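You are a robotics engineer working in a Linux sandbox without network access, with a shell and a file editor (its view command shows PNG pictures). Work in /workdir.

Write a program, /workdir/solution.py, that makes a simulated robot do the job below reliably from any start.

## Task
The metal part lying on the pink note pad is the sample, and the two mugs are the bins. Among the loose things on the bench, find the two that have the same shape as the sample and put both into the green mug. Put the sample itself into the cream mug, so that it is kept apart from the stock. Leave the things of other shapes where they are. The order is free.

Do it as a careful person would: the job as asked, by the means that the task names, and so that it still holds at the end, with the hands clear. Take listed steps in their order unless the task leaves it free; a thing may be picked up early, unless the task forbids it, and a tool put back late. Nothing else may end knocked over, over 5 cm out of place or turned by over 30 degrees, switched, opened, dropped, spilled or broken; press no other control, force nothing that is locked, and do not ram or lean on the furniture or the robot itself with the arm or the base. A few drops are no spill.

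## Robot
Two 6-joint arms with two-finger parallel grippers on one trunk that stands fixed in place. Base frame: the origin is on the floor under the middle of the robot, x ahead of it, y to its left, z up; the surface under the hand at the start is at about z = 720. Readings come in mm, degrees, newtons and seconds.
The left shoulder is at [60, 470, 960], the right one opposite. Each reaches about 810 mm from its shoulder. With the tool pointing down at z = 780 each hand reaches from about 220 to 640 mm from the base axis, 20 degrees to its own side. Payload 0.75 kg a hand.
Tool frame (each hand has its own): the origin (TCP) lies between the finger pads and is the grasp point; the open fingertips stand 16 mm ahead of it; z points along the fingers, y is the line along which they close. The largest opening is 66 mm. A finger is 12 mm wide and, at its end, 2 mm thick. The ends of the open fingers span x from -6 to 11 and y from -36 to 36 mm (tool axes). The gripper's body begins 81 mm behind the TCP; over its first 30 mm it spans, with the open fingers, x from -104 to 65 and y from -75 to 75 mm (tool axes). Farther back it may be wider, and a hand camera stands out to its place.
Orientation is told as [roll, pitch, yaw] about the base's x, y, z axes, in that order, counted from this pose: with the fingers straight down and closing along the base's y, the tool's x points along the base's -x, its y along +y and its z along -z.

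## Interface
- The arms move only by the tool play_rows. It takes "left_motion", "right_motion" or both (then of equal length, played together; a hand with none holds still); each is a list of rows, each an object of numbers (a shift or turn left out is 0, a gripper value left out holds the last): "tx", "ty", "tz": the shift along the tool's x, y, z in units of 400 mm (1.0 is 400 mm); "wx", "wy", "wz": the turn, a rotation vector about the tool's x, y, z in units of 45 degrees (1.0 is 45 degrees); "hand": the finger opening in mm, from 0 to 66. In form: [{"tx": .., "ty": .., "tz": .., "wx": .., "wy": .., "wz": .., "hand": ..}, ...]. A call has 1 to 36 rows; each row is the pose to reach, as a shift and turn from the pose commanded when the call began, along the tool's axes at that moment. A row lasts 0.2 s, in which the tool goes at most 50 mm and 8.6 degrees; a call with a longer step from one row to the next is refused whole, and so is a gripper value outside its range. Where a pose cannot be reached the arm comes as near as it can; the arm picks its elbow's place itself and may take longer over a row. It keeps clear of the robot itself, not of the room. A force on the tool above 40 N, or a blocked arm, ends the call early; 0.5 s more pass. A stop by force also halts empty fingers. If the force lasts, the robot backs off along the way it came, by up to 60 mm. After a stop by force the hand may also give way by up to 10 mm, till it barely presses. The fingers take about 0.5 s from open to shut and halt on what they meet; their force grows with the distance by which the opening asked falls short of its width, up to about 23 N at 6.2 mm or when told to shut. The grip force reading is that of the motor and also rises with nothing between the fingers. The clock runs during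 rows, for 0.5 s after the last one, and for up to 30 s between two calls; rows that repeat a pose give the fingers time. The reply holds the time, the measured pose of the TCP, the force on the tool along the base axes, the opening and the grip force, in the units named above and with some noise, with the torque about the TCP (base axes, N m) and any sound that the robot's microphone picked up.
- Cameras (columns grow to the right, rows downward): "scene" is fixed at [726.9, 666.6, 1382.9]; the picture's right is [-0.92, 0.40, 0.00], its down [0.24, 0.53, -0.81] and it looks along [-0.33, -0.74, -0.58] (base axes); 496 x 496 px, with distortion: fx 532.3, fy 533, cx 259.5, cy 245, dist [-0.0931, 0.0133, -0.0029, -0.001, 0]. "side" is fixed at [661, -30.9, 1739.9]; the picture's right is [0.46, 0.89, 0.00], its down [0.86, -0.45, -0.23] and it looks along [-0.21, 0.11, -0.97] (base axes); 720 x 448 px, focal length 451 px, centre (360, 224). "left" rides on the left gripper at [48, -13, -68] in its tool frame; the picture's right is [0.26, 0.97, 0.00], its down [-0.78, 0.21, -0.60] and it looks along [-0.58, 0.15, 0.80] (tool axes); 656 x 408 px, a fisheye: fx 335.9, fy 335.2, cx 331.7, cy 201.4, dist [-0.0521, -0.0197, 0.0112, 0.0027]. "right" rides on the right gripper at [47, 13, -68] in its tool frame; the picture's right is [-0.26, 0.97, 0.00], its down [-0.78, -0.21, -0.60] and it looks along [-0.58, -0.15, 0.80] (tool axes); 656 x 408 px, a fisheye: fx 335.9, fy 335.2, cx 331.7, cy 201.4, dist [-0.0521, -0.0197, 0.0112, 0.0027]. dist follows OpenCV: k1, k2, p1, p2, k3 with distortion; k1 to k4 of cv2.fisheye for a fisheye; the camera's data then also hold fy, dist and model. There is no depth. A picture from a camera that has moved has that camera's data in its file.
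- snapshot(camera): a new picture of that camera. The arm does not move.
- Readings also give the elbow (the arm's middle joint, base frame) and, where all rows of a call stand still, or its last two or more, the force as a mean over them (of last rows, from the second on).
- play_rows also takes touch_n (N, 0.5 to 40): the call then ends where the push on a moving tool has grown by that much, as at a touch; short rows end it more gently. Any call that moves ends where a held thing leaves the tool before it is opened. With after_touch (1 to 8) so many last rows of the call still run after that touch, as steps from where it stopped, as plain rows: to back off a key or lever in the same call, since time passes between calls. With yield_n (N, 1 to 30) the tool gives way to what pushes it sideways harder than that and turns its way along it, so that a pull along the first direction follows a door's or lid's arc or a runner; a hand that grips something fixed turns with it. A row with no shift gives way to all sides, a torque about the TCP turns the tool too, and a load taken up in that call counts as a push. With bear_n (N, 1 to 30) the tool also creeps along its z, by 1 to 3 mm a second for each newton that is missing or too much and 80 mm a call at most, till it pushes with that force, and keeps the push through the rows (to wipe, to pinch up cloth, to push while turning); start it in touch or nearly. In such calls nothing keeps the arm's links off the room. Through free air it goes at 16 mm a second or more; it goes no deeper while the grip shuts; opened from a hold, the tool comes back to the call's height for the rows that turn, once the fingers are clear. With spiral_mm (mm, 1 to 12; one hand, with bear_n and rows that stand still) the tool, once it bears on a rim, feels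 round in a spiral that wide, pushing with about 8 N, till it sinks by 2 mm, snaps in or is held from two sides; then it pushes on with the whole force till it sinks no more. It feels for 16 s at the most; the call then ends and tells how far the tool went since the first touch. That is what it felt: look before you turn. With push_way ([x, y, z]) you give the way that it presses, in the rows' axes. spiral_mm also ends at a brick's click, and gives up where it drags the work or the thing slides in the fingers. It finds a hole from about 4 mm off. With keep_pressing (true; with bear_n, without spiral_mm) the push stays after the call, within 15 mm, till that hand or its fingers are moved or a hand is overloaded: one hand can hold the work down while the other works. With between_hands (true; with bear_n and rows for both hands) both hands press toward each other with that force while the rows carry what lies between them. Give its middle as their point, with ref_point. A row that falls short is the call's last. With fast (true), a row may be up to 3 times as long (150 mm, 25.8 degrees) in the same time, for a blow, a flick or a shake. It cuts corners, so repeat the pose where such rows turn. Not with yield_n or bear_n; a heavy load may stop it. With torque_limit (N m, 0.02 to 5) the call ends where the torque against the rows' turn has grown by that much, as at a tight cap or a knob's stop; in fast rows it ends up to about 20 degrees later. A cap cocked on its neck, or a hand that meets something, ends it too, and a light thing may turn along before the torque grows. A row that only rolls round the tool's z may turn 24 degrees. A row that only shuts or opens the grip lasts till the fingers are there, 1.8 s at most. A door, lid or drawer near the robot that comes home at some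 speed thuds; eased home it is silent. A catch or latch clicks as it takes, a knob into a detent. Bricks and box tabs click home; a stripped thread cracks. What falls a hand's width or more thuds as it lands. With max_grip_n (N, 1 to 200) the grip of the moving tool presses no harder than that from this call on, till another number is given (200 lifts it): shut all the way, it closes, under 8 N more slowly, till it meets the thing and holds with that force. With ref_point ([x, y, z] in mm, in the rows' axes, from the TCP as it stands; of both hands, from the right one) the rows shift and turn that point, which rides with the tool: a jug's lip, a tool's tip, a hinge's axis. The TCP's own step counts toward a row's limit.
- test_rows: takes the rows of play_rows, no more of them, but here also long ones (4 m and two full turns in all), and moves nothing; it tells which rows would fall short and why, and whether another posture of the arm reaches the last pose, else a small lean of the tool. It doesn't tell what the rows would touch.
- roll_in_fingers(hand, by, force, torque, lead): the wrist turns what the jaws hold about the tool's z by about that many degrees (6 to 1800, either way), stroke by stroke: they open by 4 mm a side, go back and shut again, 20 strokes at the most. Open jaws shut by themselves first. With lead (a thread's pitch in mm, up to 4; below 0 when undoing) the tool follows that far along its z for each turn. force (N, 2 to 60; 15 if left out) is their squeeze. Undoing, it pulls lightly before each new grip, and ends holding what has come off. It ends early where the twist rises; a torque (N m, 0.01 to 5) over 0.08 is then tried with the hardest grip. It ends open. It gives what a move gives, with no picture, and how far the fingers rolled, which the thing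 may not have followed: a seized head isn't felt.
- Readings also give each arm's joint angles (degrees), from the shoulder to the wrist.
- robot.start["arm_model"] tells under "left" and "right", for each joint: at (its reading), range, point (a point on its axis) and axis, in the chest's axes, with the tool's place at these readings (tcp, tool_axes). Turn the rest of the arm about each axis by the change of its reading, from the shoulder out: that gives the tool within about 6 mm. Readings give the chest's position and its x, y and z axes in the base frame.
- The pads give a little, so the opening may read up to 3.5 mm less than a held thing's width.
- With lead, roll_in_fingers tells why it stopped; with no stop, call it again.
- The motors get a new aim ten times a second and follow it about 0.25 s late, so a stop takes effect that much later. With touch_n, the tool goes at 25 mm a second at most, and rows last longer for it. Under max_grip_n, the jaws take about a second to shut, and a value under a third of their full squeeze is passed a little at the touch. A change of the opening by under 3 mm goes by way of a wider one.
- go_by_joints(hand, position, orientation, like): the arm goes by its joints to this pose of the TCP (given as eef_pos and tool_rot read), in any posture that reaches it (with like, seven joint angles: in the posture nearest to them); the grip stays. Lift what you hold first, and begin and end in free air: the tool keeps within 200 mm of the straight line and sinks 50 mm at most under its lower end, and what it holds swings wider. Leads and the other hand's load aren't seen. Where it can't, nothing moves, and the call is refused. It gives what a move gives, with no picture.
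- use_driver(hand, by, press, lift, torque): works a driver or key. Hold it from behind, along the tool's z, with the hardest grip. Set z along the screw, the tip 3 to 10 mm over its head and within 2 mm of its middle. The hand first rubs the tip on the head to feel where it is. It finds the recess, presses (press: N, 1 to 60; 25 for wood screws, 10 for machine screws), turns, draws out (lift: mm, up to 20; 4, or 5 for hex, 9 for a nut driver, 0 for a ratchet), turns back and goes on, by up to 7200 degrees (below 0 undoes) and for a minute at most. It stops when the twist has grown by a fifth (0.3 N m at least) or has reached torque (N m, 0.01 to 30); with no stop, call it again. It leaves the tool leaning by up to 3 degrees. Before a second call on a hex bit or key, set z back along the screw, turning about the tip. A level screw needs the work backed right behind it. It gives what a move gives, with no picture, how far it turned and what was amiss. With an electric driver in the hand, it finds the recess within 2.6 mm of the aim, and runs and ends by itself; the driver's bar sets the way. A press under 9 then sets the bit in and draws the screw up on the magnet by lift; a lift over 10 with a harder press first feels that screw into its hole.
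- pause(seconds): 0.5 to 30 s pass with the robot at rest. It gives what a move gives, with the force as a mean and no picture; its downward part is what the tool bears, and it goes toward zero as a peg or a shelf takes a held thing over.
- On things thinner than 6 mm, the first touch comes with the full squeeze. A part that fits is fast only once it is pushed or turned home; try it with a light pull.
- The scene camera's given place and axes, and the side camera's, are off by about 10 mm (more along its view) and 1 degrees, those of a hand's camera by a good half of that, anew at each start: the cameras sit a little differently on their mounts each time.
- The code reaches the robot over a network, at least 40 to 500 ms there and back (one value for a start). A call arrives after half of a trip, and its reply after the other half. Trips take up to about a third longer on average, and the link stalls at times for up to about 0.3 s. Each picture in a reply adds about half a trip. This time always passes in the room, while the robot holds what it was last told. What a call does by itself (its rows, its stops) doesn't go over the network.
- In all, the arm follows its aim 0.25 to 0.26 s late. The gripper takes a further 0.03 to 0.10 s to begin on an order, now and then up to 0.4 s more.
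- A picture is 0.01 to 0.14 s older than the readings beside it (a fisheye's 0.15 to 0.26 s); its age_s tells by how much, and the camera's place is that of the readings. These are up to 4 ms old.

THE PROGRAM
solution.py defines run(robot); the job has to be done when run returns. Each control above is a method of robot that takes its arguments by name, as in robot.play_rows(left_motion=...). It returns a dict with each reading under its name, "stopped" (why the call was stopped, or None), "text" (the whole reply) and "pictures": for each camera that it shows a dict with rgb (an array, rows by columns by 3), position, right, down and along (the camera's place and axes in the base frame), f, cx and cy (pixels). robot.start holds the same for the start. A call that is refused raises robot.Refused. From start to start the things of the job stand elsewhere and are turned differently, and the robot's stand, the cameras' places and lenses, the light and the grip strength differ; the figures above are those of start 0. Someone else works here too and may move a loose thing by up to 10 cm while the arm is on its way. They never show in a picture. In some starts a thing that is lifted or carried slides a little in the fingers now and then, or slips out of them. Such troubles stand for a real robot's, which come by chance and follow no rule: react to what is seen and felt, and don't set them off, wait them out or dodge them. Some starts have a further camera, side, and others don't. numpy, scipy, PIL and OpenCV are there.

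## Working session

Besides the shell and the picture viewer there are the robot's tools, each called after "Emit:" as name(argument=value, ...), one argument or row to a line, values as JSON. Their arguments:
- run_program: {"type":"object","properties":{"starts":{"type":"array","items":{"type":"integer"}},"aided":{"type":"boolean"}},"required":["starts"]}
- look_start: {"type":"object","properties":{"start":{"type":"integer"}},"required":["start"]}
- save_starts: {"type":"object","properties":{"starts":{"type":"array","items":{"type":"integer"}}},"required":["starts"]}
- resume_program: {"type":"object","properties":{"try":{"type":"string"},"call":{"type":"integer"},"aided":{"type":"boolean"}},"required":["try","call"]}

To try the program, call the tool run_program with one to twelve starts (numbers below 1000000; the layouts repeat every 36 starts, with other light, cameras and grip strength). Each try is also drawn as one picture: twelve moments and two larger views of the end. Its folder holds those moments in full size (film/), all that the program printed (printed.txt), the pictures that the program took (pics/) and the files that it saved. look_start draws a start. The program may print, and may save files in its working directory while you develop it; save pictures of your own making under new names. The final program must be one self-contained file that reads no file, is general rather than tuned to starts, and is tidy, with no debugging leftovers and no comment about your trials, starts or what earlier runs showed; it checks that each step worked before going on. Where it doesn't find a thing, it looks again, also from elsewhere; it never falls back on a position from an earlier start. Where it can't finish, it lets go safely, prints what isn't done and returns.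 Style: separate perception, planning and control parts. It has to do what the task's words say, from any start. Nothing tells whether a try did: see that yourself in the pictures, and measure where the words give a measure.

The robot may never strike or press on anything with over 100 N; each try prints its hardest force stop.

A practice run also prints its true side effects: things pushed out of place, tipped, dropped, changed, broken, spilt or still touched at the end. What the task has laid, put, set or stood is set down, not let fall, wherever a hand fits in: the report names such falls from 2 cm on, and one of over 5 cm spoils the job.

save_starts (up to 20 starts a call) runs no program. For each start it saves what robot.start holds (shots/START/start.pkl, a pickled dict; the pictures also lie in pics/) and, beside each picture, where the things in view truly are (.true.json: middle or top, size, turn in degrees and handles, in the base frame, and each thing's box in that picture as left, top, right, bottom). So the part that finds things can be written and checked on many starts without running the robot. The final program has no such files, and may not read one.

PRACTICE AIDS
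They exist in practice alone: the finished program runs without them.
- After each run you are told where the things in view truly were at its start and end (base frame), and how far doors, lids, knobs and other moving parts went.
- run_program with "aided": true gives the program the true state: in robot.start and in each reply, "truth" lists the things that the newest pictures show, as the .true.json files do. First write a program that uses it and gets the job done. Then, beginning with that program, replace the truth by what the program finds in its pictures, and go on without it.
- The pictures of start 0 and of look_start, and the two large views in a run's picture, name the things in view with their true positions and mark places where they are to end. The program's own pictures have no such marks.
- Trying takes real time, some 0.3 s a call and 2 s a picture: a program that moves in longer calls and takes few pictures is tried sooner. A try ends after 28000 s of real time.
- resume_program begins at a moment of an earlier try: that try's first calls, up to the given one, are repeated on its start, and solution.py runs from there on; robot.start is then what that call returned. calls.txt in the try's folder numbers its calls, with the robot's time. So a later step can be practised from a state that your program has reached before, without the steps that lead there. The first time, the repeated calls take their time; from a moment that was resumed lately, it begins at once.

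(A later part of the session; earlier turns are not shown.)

```bash
cd /workdir && wc -l src/*.py dev/*.py && cat src/a_geometry.py src/b_calib.py
```

```text
   213 src/a_geometry.py
   308 src/b_calib.py
   407 src/c_things.py
   297 src/d_plan.py
   125 src/e_control.py
   343 src/f_job.py
   106 dev/aided1.py
    48 dev/ba1.py
    46 dev/ba2.py
    35 dev/ba3.py
    50 dev/cam.py
    41 dev/cam2.py
    35 dev/fing.py
    48 dev/fing2.py
    19 dev/fric.py
    42 dev/harness.py
    47 dev/kin.py
     5 dev/load.py
    15 dev/mont.py
     9 dev/show.py
     2 dev/sol_dev.py
    14 dev/spy.py
    29 dev/t_cal.py
    32 dev/t_cand.py
    13 dev/t_crop.py
    13 dev/t_det.py
    16 dev/t_fric.py
    17 dev/t_fuse.py
    13 dev/t_hold.py
     8 dev/t_map.py
    19 dev/t_near.py
     5 dev/t_one.py
    39 dev/t_opt.py
     6 dev/t_plan.py
    19 dev/t_plat.py
    11 dev/t_prof.py
     8 dev/t_ref.py
    11 dev/t_surv.py
    44 dev/tr.py
    13 dev/truth.py
    13 dev/vis.py
  2584 total
"""Put the two spoons that match the sample into the green mug and the sample into the cream mug.

Parts: geometry, arm model, perception, planning, control, and the job that ties them together.
Lengths are in mm and angles in degrees. A pose is a 4 x 4 matrix in the base frame.
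"""
import copy
import itertools
from dataclasses import dataclass, field

import cv2
import numpy as np
from scipy import ndimage, sparse
from scipy.optimize import least_squares, linear_sum_assignment
from scipy.sparse.csgraph import connected_components
from scipy.sparse.linalg import spsolve
from scipy.spatial.transform import Rotation

SIDES = ("left", "right")
BENCH_Z = 720.0
FULL_OPENING = 66.0
# Two corners of the slab that the arms stand on.
PLATFORM = (np.array([-400.0, -700.0, 770.0]), np.array([175.0, 700.0, 834.0]))


# ======================================================================================
# Geometry
# ======================================================================================

def shift(x=0.0, y=0.0, z=0.0):
    """A pure shift; arrays give a stack of poses."""
    offset = np.stack(np.broadcast_arrays(x, y, z), -1)
    pose = np.tile(np.eye(4), offset.shape[:-1] + (1, 1))
    pose[..., :3, 3] = offset
    return pose


def turn(axis, angle):
    """A pure turn about "x", "y" or "z"; an array gives a stack of poses."""
    i, j = {"x": (1, 2), "y": (2, 0), "z": (0, 1)}[axis]
    angle = np.radians(angle)
    pose = np.tile(np.eye(4), np.shape(angle) + (1, 1))
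    pose[..., i, i] = pose[..., j, j] = np.cos(angle)
    pose[..., j, i] = np.sin(angle)
    pose[..., i, j] = -np.sin(angle)
    return pose


def make_pose(position, axes):
    pose = shift(*np.moveaxis(np.asarray(position, float), -1, 0))
    pose[..., :3, :3] = axes
    return pose


def nudge(values):
    """The pose given by a shift and a rotation vector, six numbers in all."""
    return make_pose(values[:3], Rotation.from_rotvec(values[3:], degrees=True).as_matrix())


def turn_vector(pose):
    return Rotation.from_matrix(pose[..., :3, :3]).as_rotvec(degrees=True)


def place(pose):
    return pose[..., :3, 3]


def transform(pose, points):
    """Points (n, 3) carried by a pose, or by each of a stack of poses."""
    return points @ np.swapaxes(pose[..., :3, :3], -1, -2) + pose[..., None, :3, 3]


def length(vectors):
    return np.sqrt(np.einsum("...i,...i->...", vectors, vectors))


def unit(vectors):
    return vectors / (length(vectors)[..., None] + 1e-12)


def bearing_of(vectors):
    return np.degrees(np.arctan2(vectors[..., 1], vectors[..., 0]))


def combinations(*values):
    """Every combination of the given values, as one flat array for each."""
    return [grid.ravel() for grid in np.meshgrid(*values, indexing="ij")]


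inverse = np.linalg.inv
FINGERS_DOWN = turn("y", 180)


def pose_from_reading(position, angles):
    return make_pose(position, Rotation.from_euler("xyz", angles, degrees=True).as_matrix()) @ FINGERS_DOWN


def reading_angles(pose):
    return Rotation.from_matrix((pose @ FINGERS_DOWN)[:3, :3]).as_euler("xyz", degrees=True)


# ======================================================================================
# Arm model
# ======================================================================================

class ArmModel:
    """Kinematics of one arm, with the errors that calibration finds in its readings.

    Joints: waist, shoulder, elbow, forearm roll, wrist pitch and wrist roll.
    """

    USED = [0, 1, 3, 4, 5, 6]
    # The errors and how large each may be: joint zeros, sag, place of the base, seat of the camera.
    ZERO, SAG, BASE, SEAT = slice(0, 6), slice(6, 10), slice(10, 13), slice(13, 19)
    SPREAD = np.array([1.2, 0.6, 0.6, 3, 3, 3] + [0.25] * 4 + [1.5] * 3 + [0.5, 0.5, 0.7, 0.25, 0.25, 0.25])

    def __init__(self, start, side):
        model = start["arm_model"][side]
        chest = np.array(start["chest position"])
        points = np.array(model["point"]) + chest
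        self.side = side
        self.outward = 1 if side == "left" else -1
        self.shoulder = points[1]
        upper = points[3] - points[1]
        self.upper, self.fore = length(upper), length(points[5] - points[3])
        self.hand = length(np.array(model["tcp"]) + chest - points[5])
        self.signs = np.array([-self.outward, 1, 1, -self.outward, 1, -self.outward])
        ahead = turn("z", self.signs[0] * model["at"][0])[:3, 0]
        self.crook = np.degrees(np.arctan2(upper @ ahead, upper[2])) - model["at"][1]
        self.limits = np.sort(np.array(model["range"])[self.USED] * self.signs[:, None]).T
        self.errors = np.zeros(len(self.SPREAD))
        self.mount = inverse(self.read_pose(start)) @ camera_pose(start["pictures"][side])

    def read_joints(self, reply):
        return np.array(reply[self.side + "_joint angles"])[self.USED] * self.signs

    def read_pose(self, reply):
        return pose_from_reading(reply[self.side + "_eef_pos"], reply[self.side + "_tool_rot"])

    def robot_joints(self, joints):
        return np.insert(joints * self.signs, 2, 0.0).tolist()

    def frames(self, joints):
        """Poses of the elbow, the wrist and the tool."""
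        q = np.moveaxis(joints, -1, 0)
        elbow = (shift(*self.shoulder) @ turn("z", q[0]) @ turn("y", q[1] + self.crook)
                 @ shift(z=self.upper))
        wrist = elbow @ turn("y", q[2] - self.crook) @ shift(z=self.fore) @ turn("z", q[3])
        return elbow, wrist, wrist @ turn("y", q[4]) @ turn("z", q[5]) @ shift(z=self.hand)

    def forward(self, joints):
        return self.frames(joints)[2]

    def solve(self, pose, bend=1):
        """Joints that read as this pose, the wrist bent to the given sign; NaN out of reach."""
        wrist = place(pose) - self.hand * pose[..., :3, 2] - self.shoulder
        cosine = (length(wrist) ** 2 - self.upper ** 2 - self.fore ** 2) / (2 * self.upper * self.fore)
        elbow = np.arccos(np.where(abs(cosine) < 1, cosine, np.nan))
        lean = np.degrees(np.arctan2(length(wrist[..., :2]), wrist[..., 2])
                          - np.arctan2(self.fore * np.sin(elbow), self.upper + self.fore * np.cos(elbow)))
        elbow = np.degrees(elbow)
        waist = np.degrees(np.arctan2(wrist[..., 1], wrist[..., 0]))
        rest = turn("y", -lean - elbow) @ turn("z", -waist) @ pose
        hand = np.degrees([np.arctan2(bend * rest[..., 1, 2], bend * rest[..., 0, 2]),
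                           bend * np.arccos(np.clip(rest[..., 2, 2], -1, 1)),
                           np.arctan2(bend * rest[..., 2, 1], -bend * rest[..., 2, 0])])
        return np.stack([waist, lean - self.crook, elbow + self.crook, *hand], -1)

    def levers(self, joints):
        """Lever of the arm's weight about the shoulder, elbow, forearm roll and wrist pitch."""
        elbow, wrist, tool = self.frames(joints)
        weight = place(wrist) + 90 * tool[..., :3, 2]

        def lever(point, pivot, axis):
            return np.cross(point - pivot, axis)[..., 2]

        across = elbow[..., :3, 1]
        return np.stack([lever(weight, self.shoulder, across) + 0.8 * lever(place(elbow), self.shoulder, across),
                         lever(weight, place(elbow), across),
                         lever(weight, place(wrist), wrist[..., :3, 2]),
                         lever(weight, place(wrist), wrist[..., :3, 1])], -1)

    def joint_errors(self, joints, errors):
        sag = np.zeros(np.shape(joints))
        sag[..., 1:5] = errors[self.SAG] * self.levers(joints) / [500, 300, 90, 90]
        return errors[self.ZERO] + sag

    def true_pose(self, joints, errors=None):
        """Where the tool really is when the joints read like this."""
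        errors = self.errors if errors is None else errors
        return shift(*errors[self.BASE]) @ self.forward(joints + self.joint_errors(joints, errors))

    def true_camera(self, joints, errors=None):
        errors = self.errors if errors is None else errors
        return self.true_pose(joints, errors) @ nudge(errors[self.SEAT]) @ self.mount

    def joints_for(self, pose, bend=1):
        """The joint readings at which the tool really has this pose."""
        joints = self.solve(shift(*-self.errors[self.BASE]) @ pose, bend)
        return joints - self.joint_errors(joints, self.errors)

    def exact_joints(self, reply):
        """The joint readings, their rounding taken out by the finer reading of the tool's place."""
        rounded = self.read_joints(reply)
        solved = self.solve(self.read_pose(reply), 1 if rounded[4] >= 0 else -1)
        return solved if np.all(abs(solved - rounded) < 1) else rounded

    def slack(self, joints):
        """Distance of the joints from their nearest limit; negative out of reach."""
        room = np.minimum(joints - self.limits[0], self.limits[1] - joints)
        room[..., 2] = joints[..., 2] - self.crook - 10
        return np.nan_to_num(room.min(-1), nan=-1.0)


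# ======================================================================================
# Perception: pictures and calibration
# ======================================================================================

# One finger in the tool frame, y counted from its inner face: outline edges and convex pieces.
FINGER_EDGES = np.array([[[19.64, 21.87, -37.6], [7.63, 1.47, 17.41]],
                         [[7.95, 0.2, 17.4], [-2.06, -0.47, 15.68]],
                         [[-1.84, -0.29, 15.68], [-26.05, 6.37, -53.36]]])
FINGER_PIECES = [
    np.array([[-1.8, -0.3, 15.7], [-26, 6.4, -53], [7.6, 1.5, 17.5], [19.6, 22, -38], [7.7, 0.3, 17.5],
              [19.4, 5, -39], [-19, 27, -53]]),
    np.array([[x, y, z] for y in (6.0, 33.0) for x, z in
              [(19, -39), (26, -44), (28, -50), (25, -57), (16, -64), (11, -90), (-23, -90), (-23, -53)]])]


def camera_pose(picture):
    axes = np.array([picture["right"], picture["down"], picture["along"]], float).T
    return make_pose(picture["position"], Rotation.from_matrix(axes).as_matrix())


def sample(image, pixels):
    """Values of an image at pixel positions of any shape; zero outside it."""
    flat = pixels.reshape(-1, 2).astype(np.float32)
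    rows = np.pad(flat, ((0, -len(flat) % 1024), (0, 0))).reshape(-1, 1024, 2)
    values = cv2.remap(image, rows, None, cv2.INTER_LINEAR)
    return values.reshape((-1,) + image.shape[2:])[:len(flat)].reshape(pixels.shape[:-1] + image.shape[2:])


def blur(image, sigma):
    return cv2.GaussianBlur(image, (0, 0), sigma)


def gradient(image):
    """Slopes along columns and rows, in a new last axis."""
    return np.stack([cv2.Scharr(image, -1, 1, 0), cv2.Scharr(image, -1, 0, 1)], -1) / 32


def edge_field(colour, mask):
    """Edge directions as doubled-angle vectors: of length near 1 on clear edges, near 0 in the grain."""
    across, down = np.moveaxis(gradient(blur(colour, 0.8)), -1, 0)
    xx, yy, xy = (np.einsum("ijk,ijk->ij", a, b) for a, b in ((across, across), (down, down), (across, down)))
    grain = np.percentile((xx + yy)[mask > 0][::7], 35) if mask.any() else 0
    return np.stack([xx - yy, 2 * xy], -1) * (mask / (xx + yy + 12 * grain + 1e-3))[..., None].astype(np.float32)


class Lens:
    """The fisheye lens of a hand camera."""

    def __init__(self, picture):
        self.focal = np.array([picture["f"], picture["fy"]])
        self.centre = np.array([picture["cx"], picture["cy"]])
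        self.series = list(picture["dist"])[::-1] + [1.0]
        self.shape = picture["rgb"].shape[:2]

    def project(self, points):
        radius = length(points[..., :2]) + 1e-9
        angle = np.minimum(np.arctan2(radius, points[..., 2]), 1.5)
        scale = angle * np.polyval(self.series, angle ** 2) / radius
        return points[..., :2] * scale[..., None] * self.focal + self.centre

    def field(self):
        """The part of the picture inside the lens's dark border."""
        rows, columns = np.indices(self.shape)
        inside = np.hypot(columns - self.centre[0], rows - self.centre[1]) < 0.51 * self.shape[1]
        return cv2.erode(inside.astype(np.uint8), np.ones((5, 5)), borderValue=0)

    def hide(self, mask, corners):
        """Clear from a mask what a convex body, given in the camera's frame, covers."""
        steps = np.linspace(0, 1, 7)[:, None, None, None]
        points = (corners[:, None] * steps + corners[None] * (1 - steps)).reshape(-1, 3)
        points = points[points[:, 2] > 1]
        if len(points):
            cv2.fillConvexPoly(mask, cv2.convexHull(self.project(points).astype(np.int32)), 0)


def finger_pieces(opening, signs=(-1, 1)):
    return [(piece + [0, opening / 2, 0]) * [1, sign, 1] for piece in FINGER_PIECES for sign in signs]


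class View:
    """One picture of a hand camera, in logarithms, where light and colour cast only add."""

    def __init__(self, picture, model, joints, opening):
        self.rgb = np.asarray(picture["rgb"])
        self.colour = np.log(self.rgb.astype(np.float32) + 12)
        self.lens = Lens(picture)
        self.model, self.joints, self.opening = model, joints, opening
        self.mouth = None
        self.locate()
        self.cast = np.median(self.colour[self.free > 0][::11], 0)

    def locate(self):
        """Work out, with the present calibration, the camera's pose and what the fingers leave free."""
        self.pose = self.model.true_camera(self.joints)
        self.free = self.lens.field()
        # What the fingers hold lies in front of the farther one.
        signs = (-1, 1) if self.opening > 15 else [np.sign(place(self.model.mount)[1])]
        tool = self.pose @ inverse(self.model.mount)
        self.cover([transform(tool, piece) for piece in finger_pieces(self.opening, signs)])

    def cover(self, bodies):
        uncovered = np.ones(self.lens.shape, np.uint8)
        for corners in bodies:
            self.lens.hide(uncovered, transform(inverse(self.pose), corners))
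        self.free = (self.free * cv2.erode(uncovered, np.ones((9, 9)))).astype(np.float32)
        self.edges = []

    def past(self, bodies, mouth=None):
        """This view without what convex bodies cover, or a wall below a round mouth (middle, radius)."""
        view = copy.copy(self)
        view.mouth = mouth
        view.cover(bodies)
        return view

    def project(self, points):
        return self.lens.project((points - place(self.pose)) @ self.pose[:3, :3])

    def sees(self, points, pixels):
        """Whether points are in the picture and hidden neither by the fingers nor by the platform."""
        rise = place(self.pose) - points
        overhang = PLATFORM[1] - points
        behind = (overhang[..., 0] > 0) & (overhang[..., 0] * rise[..., 2] > overhang[..., 2] * rise[..., 0])
        if self.mouth:
            offset = points - self.mouth[0]
            crossing = offset - rise * offset[..., 2:] / rise[..., 2:]
            behind |= (offset[..., 2] < 0) & (length(crossing) > self.mouth[1])
        return (sample(self.free, pixels) > 0.99) & ~behind

    def edge_support(self, points, tangents, tolerance):
        """How clearly edges run along the tangents, within so many mm of the points; and which are seen."""
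        if not self.edges:
            self.edges = [edge_field(self.colour, self.free)]
            for _ in range(4):
                self.edges.append(cv2.pyrDown(self.edges[-1]))
        distance = length(points.reshape(-1, 3).mean(0) - place(self.pose))
        level = int(np.clip(np.round(np.log2(tolerance * self.lens.focal[0] / distance / 0.7)), 0, 4))
        pixels = self.project(points)
        x, y = np.moveaxis(unit(self.project(points + tangents) - pixels), -1, 0)
        edges, seen = sample(self.edges[level], pixels / 2 ** level), self.sees(points, pixels)
        return (edges[..., 0] * (y * y - x * x) - edges[..., 1] * 2 * x * y) * seen, seen


class Sheet:
    """A level grid on which views are laid out: columns run along x and rows along y."""

    def __init__(self, low, high, step, height):
        self.low, self.step, self.height = np.array(low, float), step, height
        x, y = np.meshgrid(np.arange(low[0], high[0], step), np.arange(low[1], high[1], step))
        self.points = np.stack([x, y, np.full(x.shape, height)], -1)

    def cells(self, points):
        return (points[..., :2] - self.low) / self.step

    def position(self, cells):
        flat = self.low + np.asarray(cells) * self.step
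        return np.concatenate([flat, np.full(flat.shape[:-1] + (1,), self.height)], -1)

    def lay(self, view, flattest=30):
        """The pixel of each cell in a view, and whether the view sees that cell steeply enough."""
        pixels = view.project(self.points)
        steep = unit(place(view.pose) - self.points)[..., 2] > np.sin(np.radians(flattest))
        return pixels, steep & view.sees(self.points, pixels)


WORK_AREA = ((110, -470), (900, 470))


def fit_mount(views):
    """The camera's pose on the hand, from the outline of the open fingers in its pictures."""
    lens, given = views[0].lens, views[0].model.mount
    mean = np.mean([view.rgb.astype(np.float32).mean(-1) for view in views], 0)
    field = lens.field().astype(np.float32)
    points, tangents = [], []
    for (first, last), count in zip(FINGER_EDGES + [0, views[0].opening / 2, 0], (20, 8, 20)):
        for sign in (-1, 1):
            points.append(np.linspace(first, last, count + 2)[1:-1] * [1, sign, 1])
            tangents.append(np.tile(sign * unit(last - first) * [1, sign, 1], (count, 1)))
    points, tangents = np.vstack(points), np.vstack(tangents)

    def outline(mount):
        pixels = lens.project(transform(inverse(mount), points))
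        along = unit(lens.project(transform(inverse(mount), points + tangents)) - pixels)
        return pixels, along[..., ::-1] * [-1, 1]

    lateral = np.arange(-12.0, 12.1)
    mounts = given @ shift(*combinations(lateral, lateral, np.arange(-19.5, 20, 1.5)))
    pixels, outward = outline(mounts)
    slopes = gradient(blur(np.log(mean + 12), 2.5)) * field[..., None]
    rise = (sample(slopes, pixels) * outward).sum(-1)
    mount = mounts[np.tanh(rise / 0.03).mean(-1).argmax()]

    slopes = gradient(blur(mean, 0.8))
    offset = np.r_[place(inverse(given) @ mount), 0, 0, 0]
    for span in (7, 4, 2.5):
        pixels, outward = outline(given @ nudge(offset))
        probes = pixels[:, None] + np.arange(-span, span + 0.01, 0.25)[:, None] * outward[:, None]
        rise = np.maximum((sample(slopes, probes) * outward[:, None]).sum(-1), 1e-3) ** 4
        edge = (probes * rise[..., None]).sum(1) / rise.sum(1)[:, None]
        seen = sample(field, probes).min(1) > 0.99

        def misfit(values):
            gaps = ((outline(given @ nudge(values))[0] - edge) * outward).sum(-1)[seen]
            return np.r_[gaps, 2 * values / [5, 5, 8, 0.5, 0.5, 0.5]]

        offset = least_squares(misfit, offset, loss="soft_l1").x
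    return given @ nudge(offset)


def landmarks(view):
    """Distinct spots of the bench in a view: rough places, camera rays and descriptors."""
    sheet = Sheet(*WORK_AREA, 1.0, BENCH_Z + 5)
    pixels, seen = sheet.lay(view)
    weight = seen.astype(np.float32)
    grey = sample(view.colour.mean(-1), pixels)
    grey -= cv2.blur(grey * weight, (75, 75)) / (cv2.blur(weight, (75, 75)) + 1e-3)
    image = np.clip(grey * weight * 110 + 128, 0, 255).astype(np.uint8)
    sift = cv2.SIFT_create(contrastThreshold=0.015, edgeThreshold=8)
    spots = sift.detect(image, cv2.erode(seen.astype(np.uint8), np.ones((15, 15))))
    spots = {tuple(np.round(spot.pt)): spot for spot in spots if spot.size < 25}.values()
    spots = sorted(spots, key=lambda spot: -spot.response)[:500]
    if len(spots) < 8:
        return None
    for spot in spots:
        spot.angle = 0
    spots, descriptors = sift.compute(image, spots)
    places = sheet.position([spot.pt for spot in spots])
    return places, unit(transform(inverse(view.pose), places)), descriptors


def match_landmarks(first, second):
    """Index pairs of the spots that two views have in common."""
    near = (length(first[0][:, None] - second[0][None]) < 110).astype(np.uint8)
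    pairs = np.array([(found[0].queryIdx, found[0].trainIdx)
                      for found in cv2.BFMatcher().knnMatch(first[2], second[2], 2, near)
                      if len(found) == 2 and found[0].distance < 0.75 * found[1].distance], int).reshape(-1, 2)
    if len(pairs) < 8:
        return pairs[:0]
    _, agree = cv2.findHomography(first[0][pairs[:, 0], :2], second[0][pairs[:, 1], :2], cv2.RANSAC, 5)
    return pairs[agree.ravel() > 0] if agree is not None and agree.sum() >= 7 else pairs[:0]


def link_views(views):
    """Sightings of spots that several views share: view index, spot index, rough place and ray."""
    found = [(index, marks) for index, marks in enumerate(map(landmarks, views)) if marks]
    starts = np.cumsum([0] + [len(marks[0]) for _, marks in found])
    links = np.vstack([np.zeros((0, 2), int)] + [match_landmarks(found[i][1], found[j][1]) + starts[[i, j]]
                                                 for i, j in itertools.combinations(range(len(found)), 2)])
    if not len(links):
        return None
    graph = sparse.coo_matrix((np.ones(len(links)), links.T), shape=(starts[-1],) * 2)
    spot = connected_components(graph, directed=False)[1]
    seen_in = np.repeat([index for index, _ in found], np.diff(starts))
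    keep = np.bincount(spot)[spot] >= 2
    places, rays = (np.vstack([marks[k] for _, marks in found])[keep] for k in (0, 1))
    return seen_in[keep], np.unique(spot[keep], return_inverse=True)[1], places, rays


def adjust_bundle(models, views, sightings):
    """Bundle adjustment of both arms' errors; gives the number of sightings that fit, for each view."""
    seen_in, spot, places, rays = sightings
    spots = np.array([np.median(places[spot == index], 0) for index in range(spot.max() + 1)])
    size, count = len(ArmModel.SPREAD), len(spot)
    owner = np.array([models.index(view.model) for view in views])
    joints = np.array([view.joints for view in views])
    columns = np.hstack([owner[seen_in, None] * size + np.arange(size), 2 * size + spot[:, None] * 3 + np.arange(3)])
    indices = (np.repeat(np.arange(3 * count), size + 3), np.repeat(columns, 3, 0).ravel())
    focal = views[0].lens.focal[0]
    for step in range(16):
        cameras, effects = np.zeros((len(views), 4, 4)), np.zeros((len(views), size, 6))
        for index, model in enumerate(models):
            own = owner == index
            cameras[own] = model.true_camera(joints[own])
            for k, change in enumerate(np.eye(size) * 0.01):
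                moved = model.true_camera(joints[own], model.errors + change)
                effects[own, k] = np.hstack([place(moved) - place(cameras[own]),
                                             np.radians(turn_vector(moved @ inverse(cameras[own])))]) / 0.01
        lines = spots[spot] - place(cameras)[seen_in]
        expected, observed = unit(lines), np.einsum("nij,nj->ni", cameras[seen_in, :3, :3], rays)
        misses = (expected - observed) * focal
        weight = 1 / np.hypot(1, length(misses) / max(1.0, 30 * 0.6 ** step))
        by_spot = (np.eye(3) - expected[:, :, None] * expected[:, None]) / length(lines)[:, None, None]
        by_error = -effects[seen_in, :, :3] @ by_spot - np.cross(effects[seen_in, :, 3:], observed[:, None])
        entries = np.concatenate([np.swapaxes(by_error, 1, 2), by_spot], 2) * (focal * weight)[:, None, None]
        jacobian = sparse.csr_matrix((entries.ravel(), indices))
        heights = spots[:, 2] - np.median(spots[:, 2])
        strays = np.r_[models[0].errors, models[1].errors, np.outer(heights, [0, 0, 1]).ravel()]
        stiffness = np.r_[np.tile(ArmModel.SPREAD, 2), np.tile([1e3, 1e3, 100], len(spots))] ** -2.0
        change = spsolve((jacobian.T @ jacobian + sparse.diags(stiffness)).tocsc(),
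                         -jacobian.T @ (misses * weight[:, None]).ravel() - stiffness * strays)
        for index, model in enumerate(models):
            model.errors += change[index * size:(index + 1) * size]
        spots += change[2 * size:].reshape(-1, 3)
    return np.bincount(seen_in[length(misses) < 1.5], minlength=len(views))


def calibrate(models, views):
    """Find the arms' errors from what their views have in common; tells whether most views then agree."""
    for view in views:
        view.locate()
    sightings = link_views(views)
    if sightings is None:
        return False
    fitting = adjust_bundle(models, views, sightings)
    for view in views:
        view.locate()
    return np.mean(fitting >= 5) > 0.5
```

```bash
cd /workdir && cat src/c_things.py
```

```text
# ======================================================================================
# Perception: mugs, note pad and spoons
# ======================================================================================

MUG_RADIUS, MUG_HEIGHT, MUG_FLOOR = 39.0, 95.0, 7.0
SPOON_LENGTH = 140.0
SEARCH_AREA = ((110, -440), (790, 450))
LEAST_LIKENESS, LEAST_CLARITY = 0.24, 0.42


class Outline:
    """Curves, in a thing's own frame, along which it shows edges; they are judged in named parts."""

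    def __init__(self, **parts):
        curves = [(name, curve) for name, (_, members) in parts.items() for curve in members]
        self.points = np.vstack([curve for _, curve in curves])
        self.tangents = np.vstack([unit(np.gradient(curve, axis=0)) for _, curve in curves])
        names = np.concatenate([[name] * len(curve) for name, curve in curves])
        self.members = np.array([names == name for name in parts], float).T
        self.weights = np.array([weight for weight, _ in parts.values()])

    def support(self, views, poses, tolerance):
        """The mean edge support of each part, for each pose."""
        points = transform(poses, self.points)
        tangents = self.tangents @ np.swapaxes(poses[..., :3, :3], -1, -2)
        total, count = np.sum([view.edge_support(points, tangents, tolerance) for view in views], 0) @ self.members
        return total / np.maximum(count, 0.6 * np.sqrt(len(views)) * self.members.sum(0))

    def score(self, views, poses, tolerance):
        parts = self.support(views, poses, tolerance)
        return np.where(self.weights < 0, np.maximum(parts, 0), parts) @ self.weights

    def fit(self, views, pose_of, spread, tolerances, trials=200):
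        """Search round zero, ever more finely, for the values whose pose the pictures support best."""
        random = np.random.default_rng(0)
        spread = np.array(spread, float)
        kept, scatter = np.zeros((1, len(spread))), np.diag(spread ** 2)
        for tolerance in tolerances:
            values = kept[random.integers(len(kept), size=trials)] + random.multivariate_normal(0 * spread, scatter, trials)
            values = np.vstack([kept, values])
            scores = self.score(views, pose_of(*values.T), tolerance) - 0.002 * ((values / spread) ** 2).sum(1)
            kept = values[np.argsort(-scores)[:trials // 14]]
            scatter = 0.5 * np.cov(kept.T) + 0.1 * scatter
        return pose_of(*kept[:3].mean(0))


def spoon_height(along):
    """Height of a lying spoon's outline, so far from the end of its handle."""
    return np.interp(along, [0, 12, 22, 32, 52, 72, 84, 93, 115, 140],
                     [1.5, 1.3, 2.0, 3.4, 7.0, 10.9, 12.8, 12.0, 9.4, 8.6])


def spoon_half_width(along):
    bowl = 14.4 * np.sqrt(np.clip(1 - ((along - 116.5) / 23.5) ** 2, 0, 1))
    return np.maximum(bowl, np.interp(along, [15, 30, 50, 70, 88], [4.3, 4.0, 3.4, 2.7, 2.3]))


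def handle_curves(first, last, count, beside=0.0):
    along = np.linspace(first, last, count)
    return [np.c_[along, sign * (spoon_half_width(along) + beside), spoon_height(along)] for sign in (-1, 1)]


def bowl_curve(beside=0.0):
    angle = np.radians(np.linspace(-160, 160, 22))
    along = 116.5 + (23.5 + beside) * np.cos(angle)
    return np.c_[along, (14.4 + beside) * np.sin(angle) * (1 - 0.08 * np.cos(angle)), spoon_height(along)]


def circle(radius, count=36):
    angle = np.linspace(0, 2 * np.pi, count, endpoint=False)
    return radius * np.c_[np.cos(angle), np.sin(angle), 0 * angle]


def ear_curves(radius, half_width):
    angle = np.radians(np.linspace(-80, 80, 12))
    return [np.c_[46 + radius * np.cos(angle), np.full(12, y), -41 + radius * np.sin(angle)]
            for y in (-half_width, half_width)]


# A spoon's frame: x runs from the end of the handle to the tip of the bowl, z out of the hollow side.
HANDLE_END = np.array([[1.2, -2.6, 1.5], [0, 0, 1.5], [1.2, 2.6, 1.5]])
HANDLE_LINE = np.mean(handle_curves(3, 75, 9), 0)
SPOON_MIDDLE, SPOON_TIP = shift(70.0, 0.0, 7.0), shift(SPOON_LENGTH, 0.0, 8.6)
TURNED_OVER = SPOON_MIDDLE @ turn("x", 180) @ inverse(SPOON_MIDDLE)
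LYING_SPOON = Outline(handle=(0.5, handle_curves(4, 88, 15)), bowl=(0.45, [bowl_curve()]), end=(0.05, [HANDLE_END]),
                      beyond=(-0.15, handle_curves(-22, -7, 3)),
                      beside=(-0.35, handle_curves(4, 80, 6, 8.0) + [bowl_curve(8.0)[1:-1:2]]))
HELD_SPOON = Outline(tail=(0.3, handle_curves(4, 44, 9)), neck=(0.3, handle_curves(50, 90, 9)),
                     bowl=(0.25, [bowl_curve()]), end=(0.15, [HANDLE_END]), beyond=(-0.1, handle_curves(-14, -5, 3)))
STANDING_SPOON = Outline(tail=(0.45, handle_curves(3, 32, 6)), neck=(0.45, handle_curves(44, 88, 7)),
                         end=(0.1, [HANDLE_END]), beyond=(-0.1, handle_curves(-14, -6, 2)),
                         beside=(-0.3, handle_curves(6, 76, 5, 7.0)))
RIM = Outline(outer=(0.6, [circle(MUG_RADIUS)]), inner=(0.4, [circle(MUG_RADIUS - 4)]))
EAR = Outline(outer=(1.0, ear_curves(26, 5.5)), inner=(0.5, ear_curves(18, 5.5)), round=(-0.5, ear_curves(37, 13)))


def middle(spoon):
    return place(spoon @ SPOON_MIDDLE)


def varied(spoon, pivot=SPOON_MIDDLE):
    """The poses near a spoon's, as a function of a shift and three turns about a pivot in its frame."""
    def pose_of(along, across, up, yaw, pitch, roll):
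        return (spoon @ pivot @ shift(along, across, up) @ turn("y", pitch) @ turn("z", yaw) @ turn("x", roll)
                @ inverse(pivot))
    return pose_of


def contrast(colour):
    return np.sqrt((gradient(blur(colour, 0.8)) ** 2).sum(-1).mean(-1))


def fuse(views, sheet, flattest, feature):
    """The mean, over the views that see each cell of a sheet, of a feature of their pictures."""
    total, count = 0.0, 0.0
    for view in views:
        pixels, seen = sheet.lay(view, flattest)
        total = total + np.atleast_3d(feature(sample(view.colour, pixels), seen)) * seen[..., None]
        count = count + seen[..., None]
    return (total / (count + 0.3)).astype(np.float32)


def peaks(scores, sheet, spacing, count):
    """Places of the highest local maxima of a score on a sheet."""
    found = np.argwhere((scores == ndimage.maximum_filter(scores, spacing)) & (scores > 0.02))
    return sheet.position(found[np.argsort(-scores[tuple(found.T)])[:count], ::-1])


def views_of(views, point, flattest=35, most=8):
    """The nearest views that see a point."""
    seeing = [view for view in views if view.sees(point, view.project(point))
              and unit(place(view.pose) - point)[2] > np.sin(np.radians(flattest))]
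    return sorted(seeing, key=lambda view: length(place(view.pose) - point))[:most]


def area_round(point, reach=190):
    return point[:2] - reach, point[:2] + reach


class SpoonSkin:
    """Judges whether there is bare metal within a spoon's outline and a plain ground round it."""

    def __init__(self):
        x, y = np.meshgrid(np.arange(-14, 155.0), np.arange(-28, 29.0))
        body = (abs(y) <= spoon_half_width(x)) & (x >= 0) & (x <= SPOON_LENGTH)
        distance = ndimage.distance_transform_edt(~body)
        self.points = np.stack([x, y, spoon_height(x)], -1)
        self.body, self.ground, self.bowl = body, (distance > 5) & (distance < 12), x > 93
        self.quarters = [body & self.bowl & (i * (x - 116) > 0) & (j * y > 0) for i in (-1, 1) for j in (-1, 1)]

    def flaws(self, views, spoon):
        points = transform(spoon, self.points)
        pixels = [view.project(points) for view in views]
        colour = np.array([blur(sample(view.colour, at) - view.cast, 0.7) for view, at in zip(views, pixels)])
        seen = np.array([view.sees(points, at) for view, at in zip(views, pixels)])
        busy = np.array([contrast(patch) for patch in colour])

        def mean(values, part):
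            return (values * (seen & part)).sum() / max((seen & part).sum(), 30)

        glitter = min(mean(busy, quarter) for quarter in self.quarters)
        dull = mean(busy, self.ground & self.bowl) / (glitter + 1e-6)
        tinted = mean(length(colour - colour.mean(-1, keepdims=True)) > 0.25, self.body)
        lopsided = mean(abs(colour - colour[:, ::-1]).mean(-1), self.ground & seen[:, ::-1])
        return dull + lopsided + 2 * tinted if glitter > 0 else np.inf


SPOON_SKIN = SpoonSkin()


def spoon_likeness(views, spoon):
    """How much like a lying spoon the views look at a pose: in outline, and in what is within it."""
    handle, bowl, _, _, beside = np.maximum(LYING_SPOON.support(views, spoon, 0.8), 0)
    return max(np.sqrt(handle * bowl) - 0.4 * beside, 0) * np.clip(1.4 - SPOON_SKIN.flaws(views, spoon), 0, 1)


def refine_spoon(views, spoon, spread=(5, 3, 3, 3, 2, 8)):
    return LYING_SPOON.fit(views, varied(spoon), spread, (2.5, 2.0, 1.5, 1.0, 0.8, 0.8))


def spoon_at(views, bowl):
    """The spoon, either way up, that best fits a glittering spot taken for its bowl; or None."""
    heading, x, y = combinations(np.arange(0, 360, 4), (-5, 0, 5), (-5, 0, 5))
    poses = shift(bowl[0] + x, bowl[1] + y, bowl[2] - 9) @ turn("z", heading) @ shift(x=-116)
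    rough = poses[LYING_SPOON.score(views, poses, 2.5).argmax()]
    if SPOON_SKIN.flaws(views, rough) > 1.5:
        return None
    upright = refine_spoon(views, rough)
    overturned = refine_spoon(views, upright @ TURNED_OVER, (4, 3, 3, 3, 5, 8))
    scores = LYING_SPOON.score(views, np.array([upright, overturned]), 0.8)
    return overturned if scores[1] > scores[0] + 0.015 else upright


def past_mugs(views, mugs):
    return [view.past([piece for mug in mugs for piece in mug.pieces()]) for view in views]


def overlap(first, second):
    """Whether two outlines of spoons lie for the most part on one another."""
    first, second = (transform(spoon, np.linspace([0, 0, 7], [SPOON_LENGTH, 0, 7], 29)) for spoon in (first, second))
    return np.median(length((first[:, None] - second)[..., :2]).min(1)) < 7 or length(first[23] - second[23]) < 18


def find_spoons(views, mugs, area=SEARCH_AREA, candidates=14):
    """The spoons that lie in an area, the clearest first."""
    views = past_mugs(views, mugs)
    offsets = length(np.stack(np.mgrid[-36:37, -36:37], -1))
    ring = ((offsets > 29) & (offsets < 36)).astype(np.float32)
    rated = []
    for height in (9, 19):
        sheet = Sheet(*area, 1.0, BENCH_Z + height)
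        busy = fuse(views, sheet, 35, lambda colour, _: contrast(colour))[..., 0]
        glitter = cv2.erode(blur(busy, 4), (offsets < 8).astype(np.uint8)[28:45, 28:45])
        for bowl in peaks(glitter / (cv2.filter2D(busy, -1, ring / ring.sum()) + 0.03), sheet, 31, candidates):
            near = views_of(views, bowl)
            spoon = spoon_at(near, bowl) if near else None
            if spoon is not None:
                rated.append((spoon_likeness(near, spoon), spoon))
    spoons = []
    for likeness, spoon in sorted(rated, key=lambda item: -item[0]):
        if likeness > LEAST_LIKENESS and not any(overlap(spoon, other) for other in spoons):
            spoons.append(spoon)
    return spoons


def spoon_below(views, spoon):
    """A spoon's pose made exact from just above it; None if it is not there."""
    fitted = LYING_SPOON.fit(views, varied(spoon), (2, 2, 0.3, 1.2, 0.3, 3), (1.5, 1.0, 0.7, 0.5))
    return fitted if LYING_SPOON.support(views, fitted, 0.8)[:2].max() > 0.3 else None


def measure_hold(views, tool, opening, hold):
    """The tool's pose on the spoon that it holds; None if the views show no spoon there."""
    def past_near_finger(view):
        side = np.sign((place(view.pose) - place(tool)) @ tool[:3, 1])
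        return view.past([transform(tool, piece) for piece in finger_pieces(opening, [side])])

    views = [past_near_finger(view) for view in views]
    along = place(hold @ shift(z=10))[0]
    poses = varied(tool @ inverse(hold), shift(along, 0, spoon_height(along)))
    spoon = HELD_SPOON.fit(views, poses, (7, 1, 2, 2, 12, 6), (2.5, 2.0, 1.4, 1.0, 0.7, 0.5, 0.5), 600)
    return inverse(spoon) @ tool if HELD_SPOON.support(views, spoon, 0.7)[:2].mean() > 0.3 else None


@dataclass(eq=False)
class Mug:
    rim: np.ndarray
    ear: float
    colour: str
    spoons: list = field(default_factory=list)
    looked_from: list = field(default_factory=list)

    def pieces(self):
        """Convex bodies that cover the cup, its ear and the handles that stand in it."""
        cup = self.rim + np.vstack([circle(MUG_RADIUS, 16), circle(MUG_RADIUS - 2, 16) - [0, 0, MUG_HEIGHT]])
        ear = transform(shift(*self.rim) @ turn("z", self.ear), np.vstack(ear_curves(32, 6)))
        return [cup, ear] + [transform(spoon, np.vstack(handle_curves(0, 50, 2))) for spoon in self.spoons]


def wall_colour(view, rim):
    """The colour of the side of a mug that faces a view, if enough of it is in the picture."""
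    toward = place(view.pose) - rim
    bearing, drop = combinations(bearing_of(toward) + np.arange(-45, 46, 15), range(12, 80, 10))
    points = rim + place(turn("z", bearing) @ shift(MUG_RADIUS - 1, 0, -drop))
    pixels = view.project(points)
    seen = view.sees(points, pixels)
    if seen.sum() < 10 or length(toward[:2]) < 80:
        return None
    return np.median(sample(view.colour, pixels)[seen], 0)


def ear_bearing(views, mug):
    """The direction in which a mug's ear stands out."""
    bearings = np.arange(0, 360, 3)
    views = [view.past(mug.pieces()[:1]) for view in views]
    return bearings[EAR.score(views, shift(*mug.rim) @ turn("z", bearings), 2.0).argmax()]


def refine_rim(views, rim, spread=2.0):
    """The middle of a mug's rim near a guess, and how clearly the views show it."""
    pose = RIM.fit(views, lambda *offset: shift(*rim - [0, 0, 1]) @ shift(*offset),
                   (spread, spread, 2 if len(views) > 1 else 0.3), (spread, 1.5, 0.8, 0.8), 100)
    return place(pose) + [0, 0, 1], RIM.score(views, pose, 0.8)


def mug_has_moved(views, mug):
    """Whether views that have a mug's place in them fail to show its rim there."""
    points = mug.rim + circle(MUG_RADIUS)
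    views = [view for view in views_of(views, mug.rim, 12) if view.sees(points, view.project(points)).mean() > 0.7]
    if not views:
        return False
    rim, clarity = refine_rim(views, mug.rim, 3.0)
    return clarity < 0.3 or length(rim - mug.rim) > 9


def find_mugs(views, area=SEARCH_AREA):
    """The mugs that stand in an area, found by their rims, the clearest first."""
    sheet = Sheet(*area, 1.0, BENCH_Z + MUG_HEIGHT)
    edges = fuse(views, sheet, 14, edge_field)
    y, x = np.mgrid[-42:43, -42:43]
    ring, angle = abs(np.hypot(x, y) - MUG_RADIUS + 2) < 3.5, 2 * np.arctan2(y, x)
    roundness = sum(cv2.filter2D(edges[..., channel], -1, ring * wave(angle) / ring.sum())
                    for channel, wave in enumerate((np.cos, np.sin)))
    mugs = []
    for centre in peaks(roundness, sheet, 51, 4):
        near = views_of(views, centre, 14)
        rim, clarity = refine_rim(near, centre) if near else (centre, 0)
        colours = [colour for colour in (wall_colour(view, rim) for view in near) if colour is not None]
        if clarity > LEAST_CLARITY and colours:
            mugs.append(Mug(rim, 0.0, "green" if np.median(np.array(colours) @ [-1, 1, 0]) > 0.2 else "cream"))
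            mugs[-1].ear = ear_bearing(near, mugs[-1])
    return mugs


def standing_spoons(views, mug):
    """The spoons that stand in a mug, their handles leaning on its rim."""
    def pose_of(bearing, x, y, z, roll):
        rest = place(turn("z", bearing) @ shift(MUG_RADIUS - 6))
        tip = place(turn("z", bearing) @ shift(x - 22, y, z + MUG_FLOOR + 2 - MUG_HEIGHT))
        down = unit(tip - rest)
        return (shift(*(mug.rim + tip).T) @ turn("z", bearing_of(down))
                @ turn("y", -np.degrees(np.arcsin(down[..., 2]))) @ turn("x", roll) @ turn("y", 2.7)
                @ shift(-SPOON_LENGTH, 0, -spoon_height(SPOON_LENGTH)))

    views = [view.past([], mouth=(mug.rim, MUG_RADIUS - 5)) for view in views]
    grid = np.array(combinations(np.arange(0, 360, 4), np.arange(-8, 50, 11), np.arange(-24, 25, 8), [0], (0, 90, 180, 270)))
    scores = STANDING_SPOON.score(views, pose_of(*grid), 1.5).reshape(90, -1)
    best, rated = scores.max(1), []
    for index in np.flatnonzero((best == ndimage.maximum_filter1d(best, 5, mode="wrap")) & (best > 0.15)):
        rough = grid.reshape(5, 90, -1)[:, index, scores[index].argmax()]
        spoon = STANDING_SPOON.fit(views, lambda *change: pose_of(*(np.transpose(change) + rough).T),
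                                   (3, 7, 6, 3, 40), (1.5, 1.0, 0.7, 0.7))
        tail, neck, _, _, beside = np.maximum(STANDING_SPOON.support(views, spoon, 0.7), 0)
        rated.append((np.sqrt(tail * neck) - 0.4 * beside, spoon))
    spoons = []
    for clarity, spoon in sorted(rated, key=lambda item: -item[0]):
        line = transform(spoon, HANDLE_LINE)
        if clarity > LEAST_CLARITY and all(length(line - transform(other, HANDLE_LINE)).mean() > 8 for other in spoons):
            spoons.append(spoon)
    return spoons


class BenchMap:
    """The bench from above, fused from all views: where it is bare, how high things are, where the pad is."""

    def __init__(self, views, spoons):
        self.sheet = Sheet((110, -540), (800, 560), 2.0, BENCH_Z + 6)
        self.colour, seen = self.fuse_colours(views)
        red, green, blue = np.moveaxis(blur(self.colour, 1.0), -1, 0)
        levels = np.clip(self.colour * 70 + 128, 0, 255).astype(np.uint8)
        stands_out = abs(levels.astype(float) - cv2.medianBlur(levels, 25)).max(-1) / 70 > 0.13
        tinted = (abs(red - green - 0.03) > 0.12) | (abs(blue - red + 0.07) > 0.19)
        self.covered = self.painted((stands_out | tinted | ~seen).astype(np.uint8), spoons, 0)
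        self.covered = cv2.morphologyEx(self.covered, cv2.MORPH_OPEN, np.ones((2, 2)))
        self.relief = self.heights()

    def fuse_colours(self, views):
        """The colour of each cell, counted from the bench's, and whether any view sees it."""
        layers = []
        for view in views:
            pixels, seen = self.sheet.lay(view, 38)
            layers.append(np.ma.array(sample(blur(view.colour, 1.0), pixels), mask=np.dstack([~seen] * 3)))
        layers = np.ma.array(layers)
        for _ in range(4):
            coarse = layers[:, ::5, ::5]
            casts = np.ma.median((coarse - np.ma.median(coarse, 0)).reshape(len(views), -1, 3), 1)
            layers -= casts.filled(0)[:, None, None]
        fused = np.ma.median(layers, 0)
        seen = ~np.ma.getmaskarray(fused)[..., 0]
        return (fused - np.median(fused.data[seen], 0)).filled(0).astype(np.float32), seen

    def painted(self, mask, spoons, value):
        mask = mask.copy()
        for spoon in spoons:
            cells = self.sheet.cells(transform(spoon, LYING_SPOON.points))
            cv2.fillConvexPoly(mask, cv2.convexHull(np.round(cells).astype(np.int32)), value)
        return mask

    def heights(self):
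        """Heights that the hands keep above: over loose things, and over bulky ones such as pillows."""
        _, regions = cv2.connectedComponents(1 - cv2.dilate(self.covered, np.ones((7, 7))))
        bare = regions == np.bincount(regions.ravel(), regions.ravel() > 0).argmax()
        bulky = (~bare & (self.sheet.points[..., 0] > PLATFORM[1][0] + 150)).astype(np.uint8)
        bulky = cv2.dilate(cv2.erode(bulky, np.ones((81, 81))), np.ones((85, 85)))
        depth = cv2.distanceTransform(bulky, cv2.DIST_L2, 5) * self.sheet.step
        return BENCH_Z + np.interp(depth, [0, 30, 160], [20, 70, 150]).astype(np.float32)

    def height_at(self, points):
        return sample(self.relief, np.clip(self.sheet.cells(points), 0, np.array(self.relief.shape[::-1]) - 1))

    def free_space(self, spoons):
        """A function that gives the distance from all that is not bare bench, with spoons lying like this."""
        bare = 1 - self.painted(self.covered, spoons, 1)
        distance = cv2.distanceTransform(bare, cv2.DIST_L2, 5) * self.sheet.step
        return lambda points: sample(distance, self.sheet.cells(points))

    def find_pad(self):
        """The middle of the pink note pad, or None."""
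        red, green, blue = np.moveaxis(self.colour, -1, 0)
        pink = ((red - green > 0.12) & (blue - green > 0.06)).astype(np.uint8)
        pink = cv2.morphologyEx(pink, cv2.MORPH_OPEN, np.ones((5, 5)))
        pink = cv2.morphologyEx(pink, cv2.MORPH_CLOSE, np.ones((15, 15)))
        _, _, stats, centres = cv2.connectedComponentsWithStats(pink)
        areas = np.r_[0, stats[1:, cv2.CC_STAT_AREA]] * self.sheet.step ** 2
        return self.sheet.position(centres[areas.argmax()]) if areas.max() > 2000 else None
```

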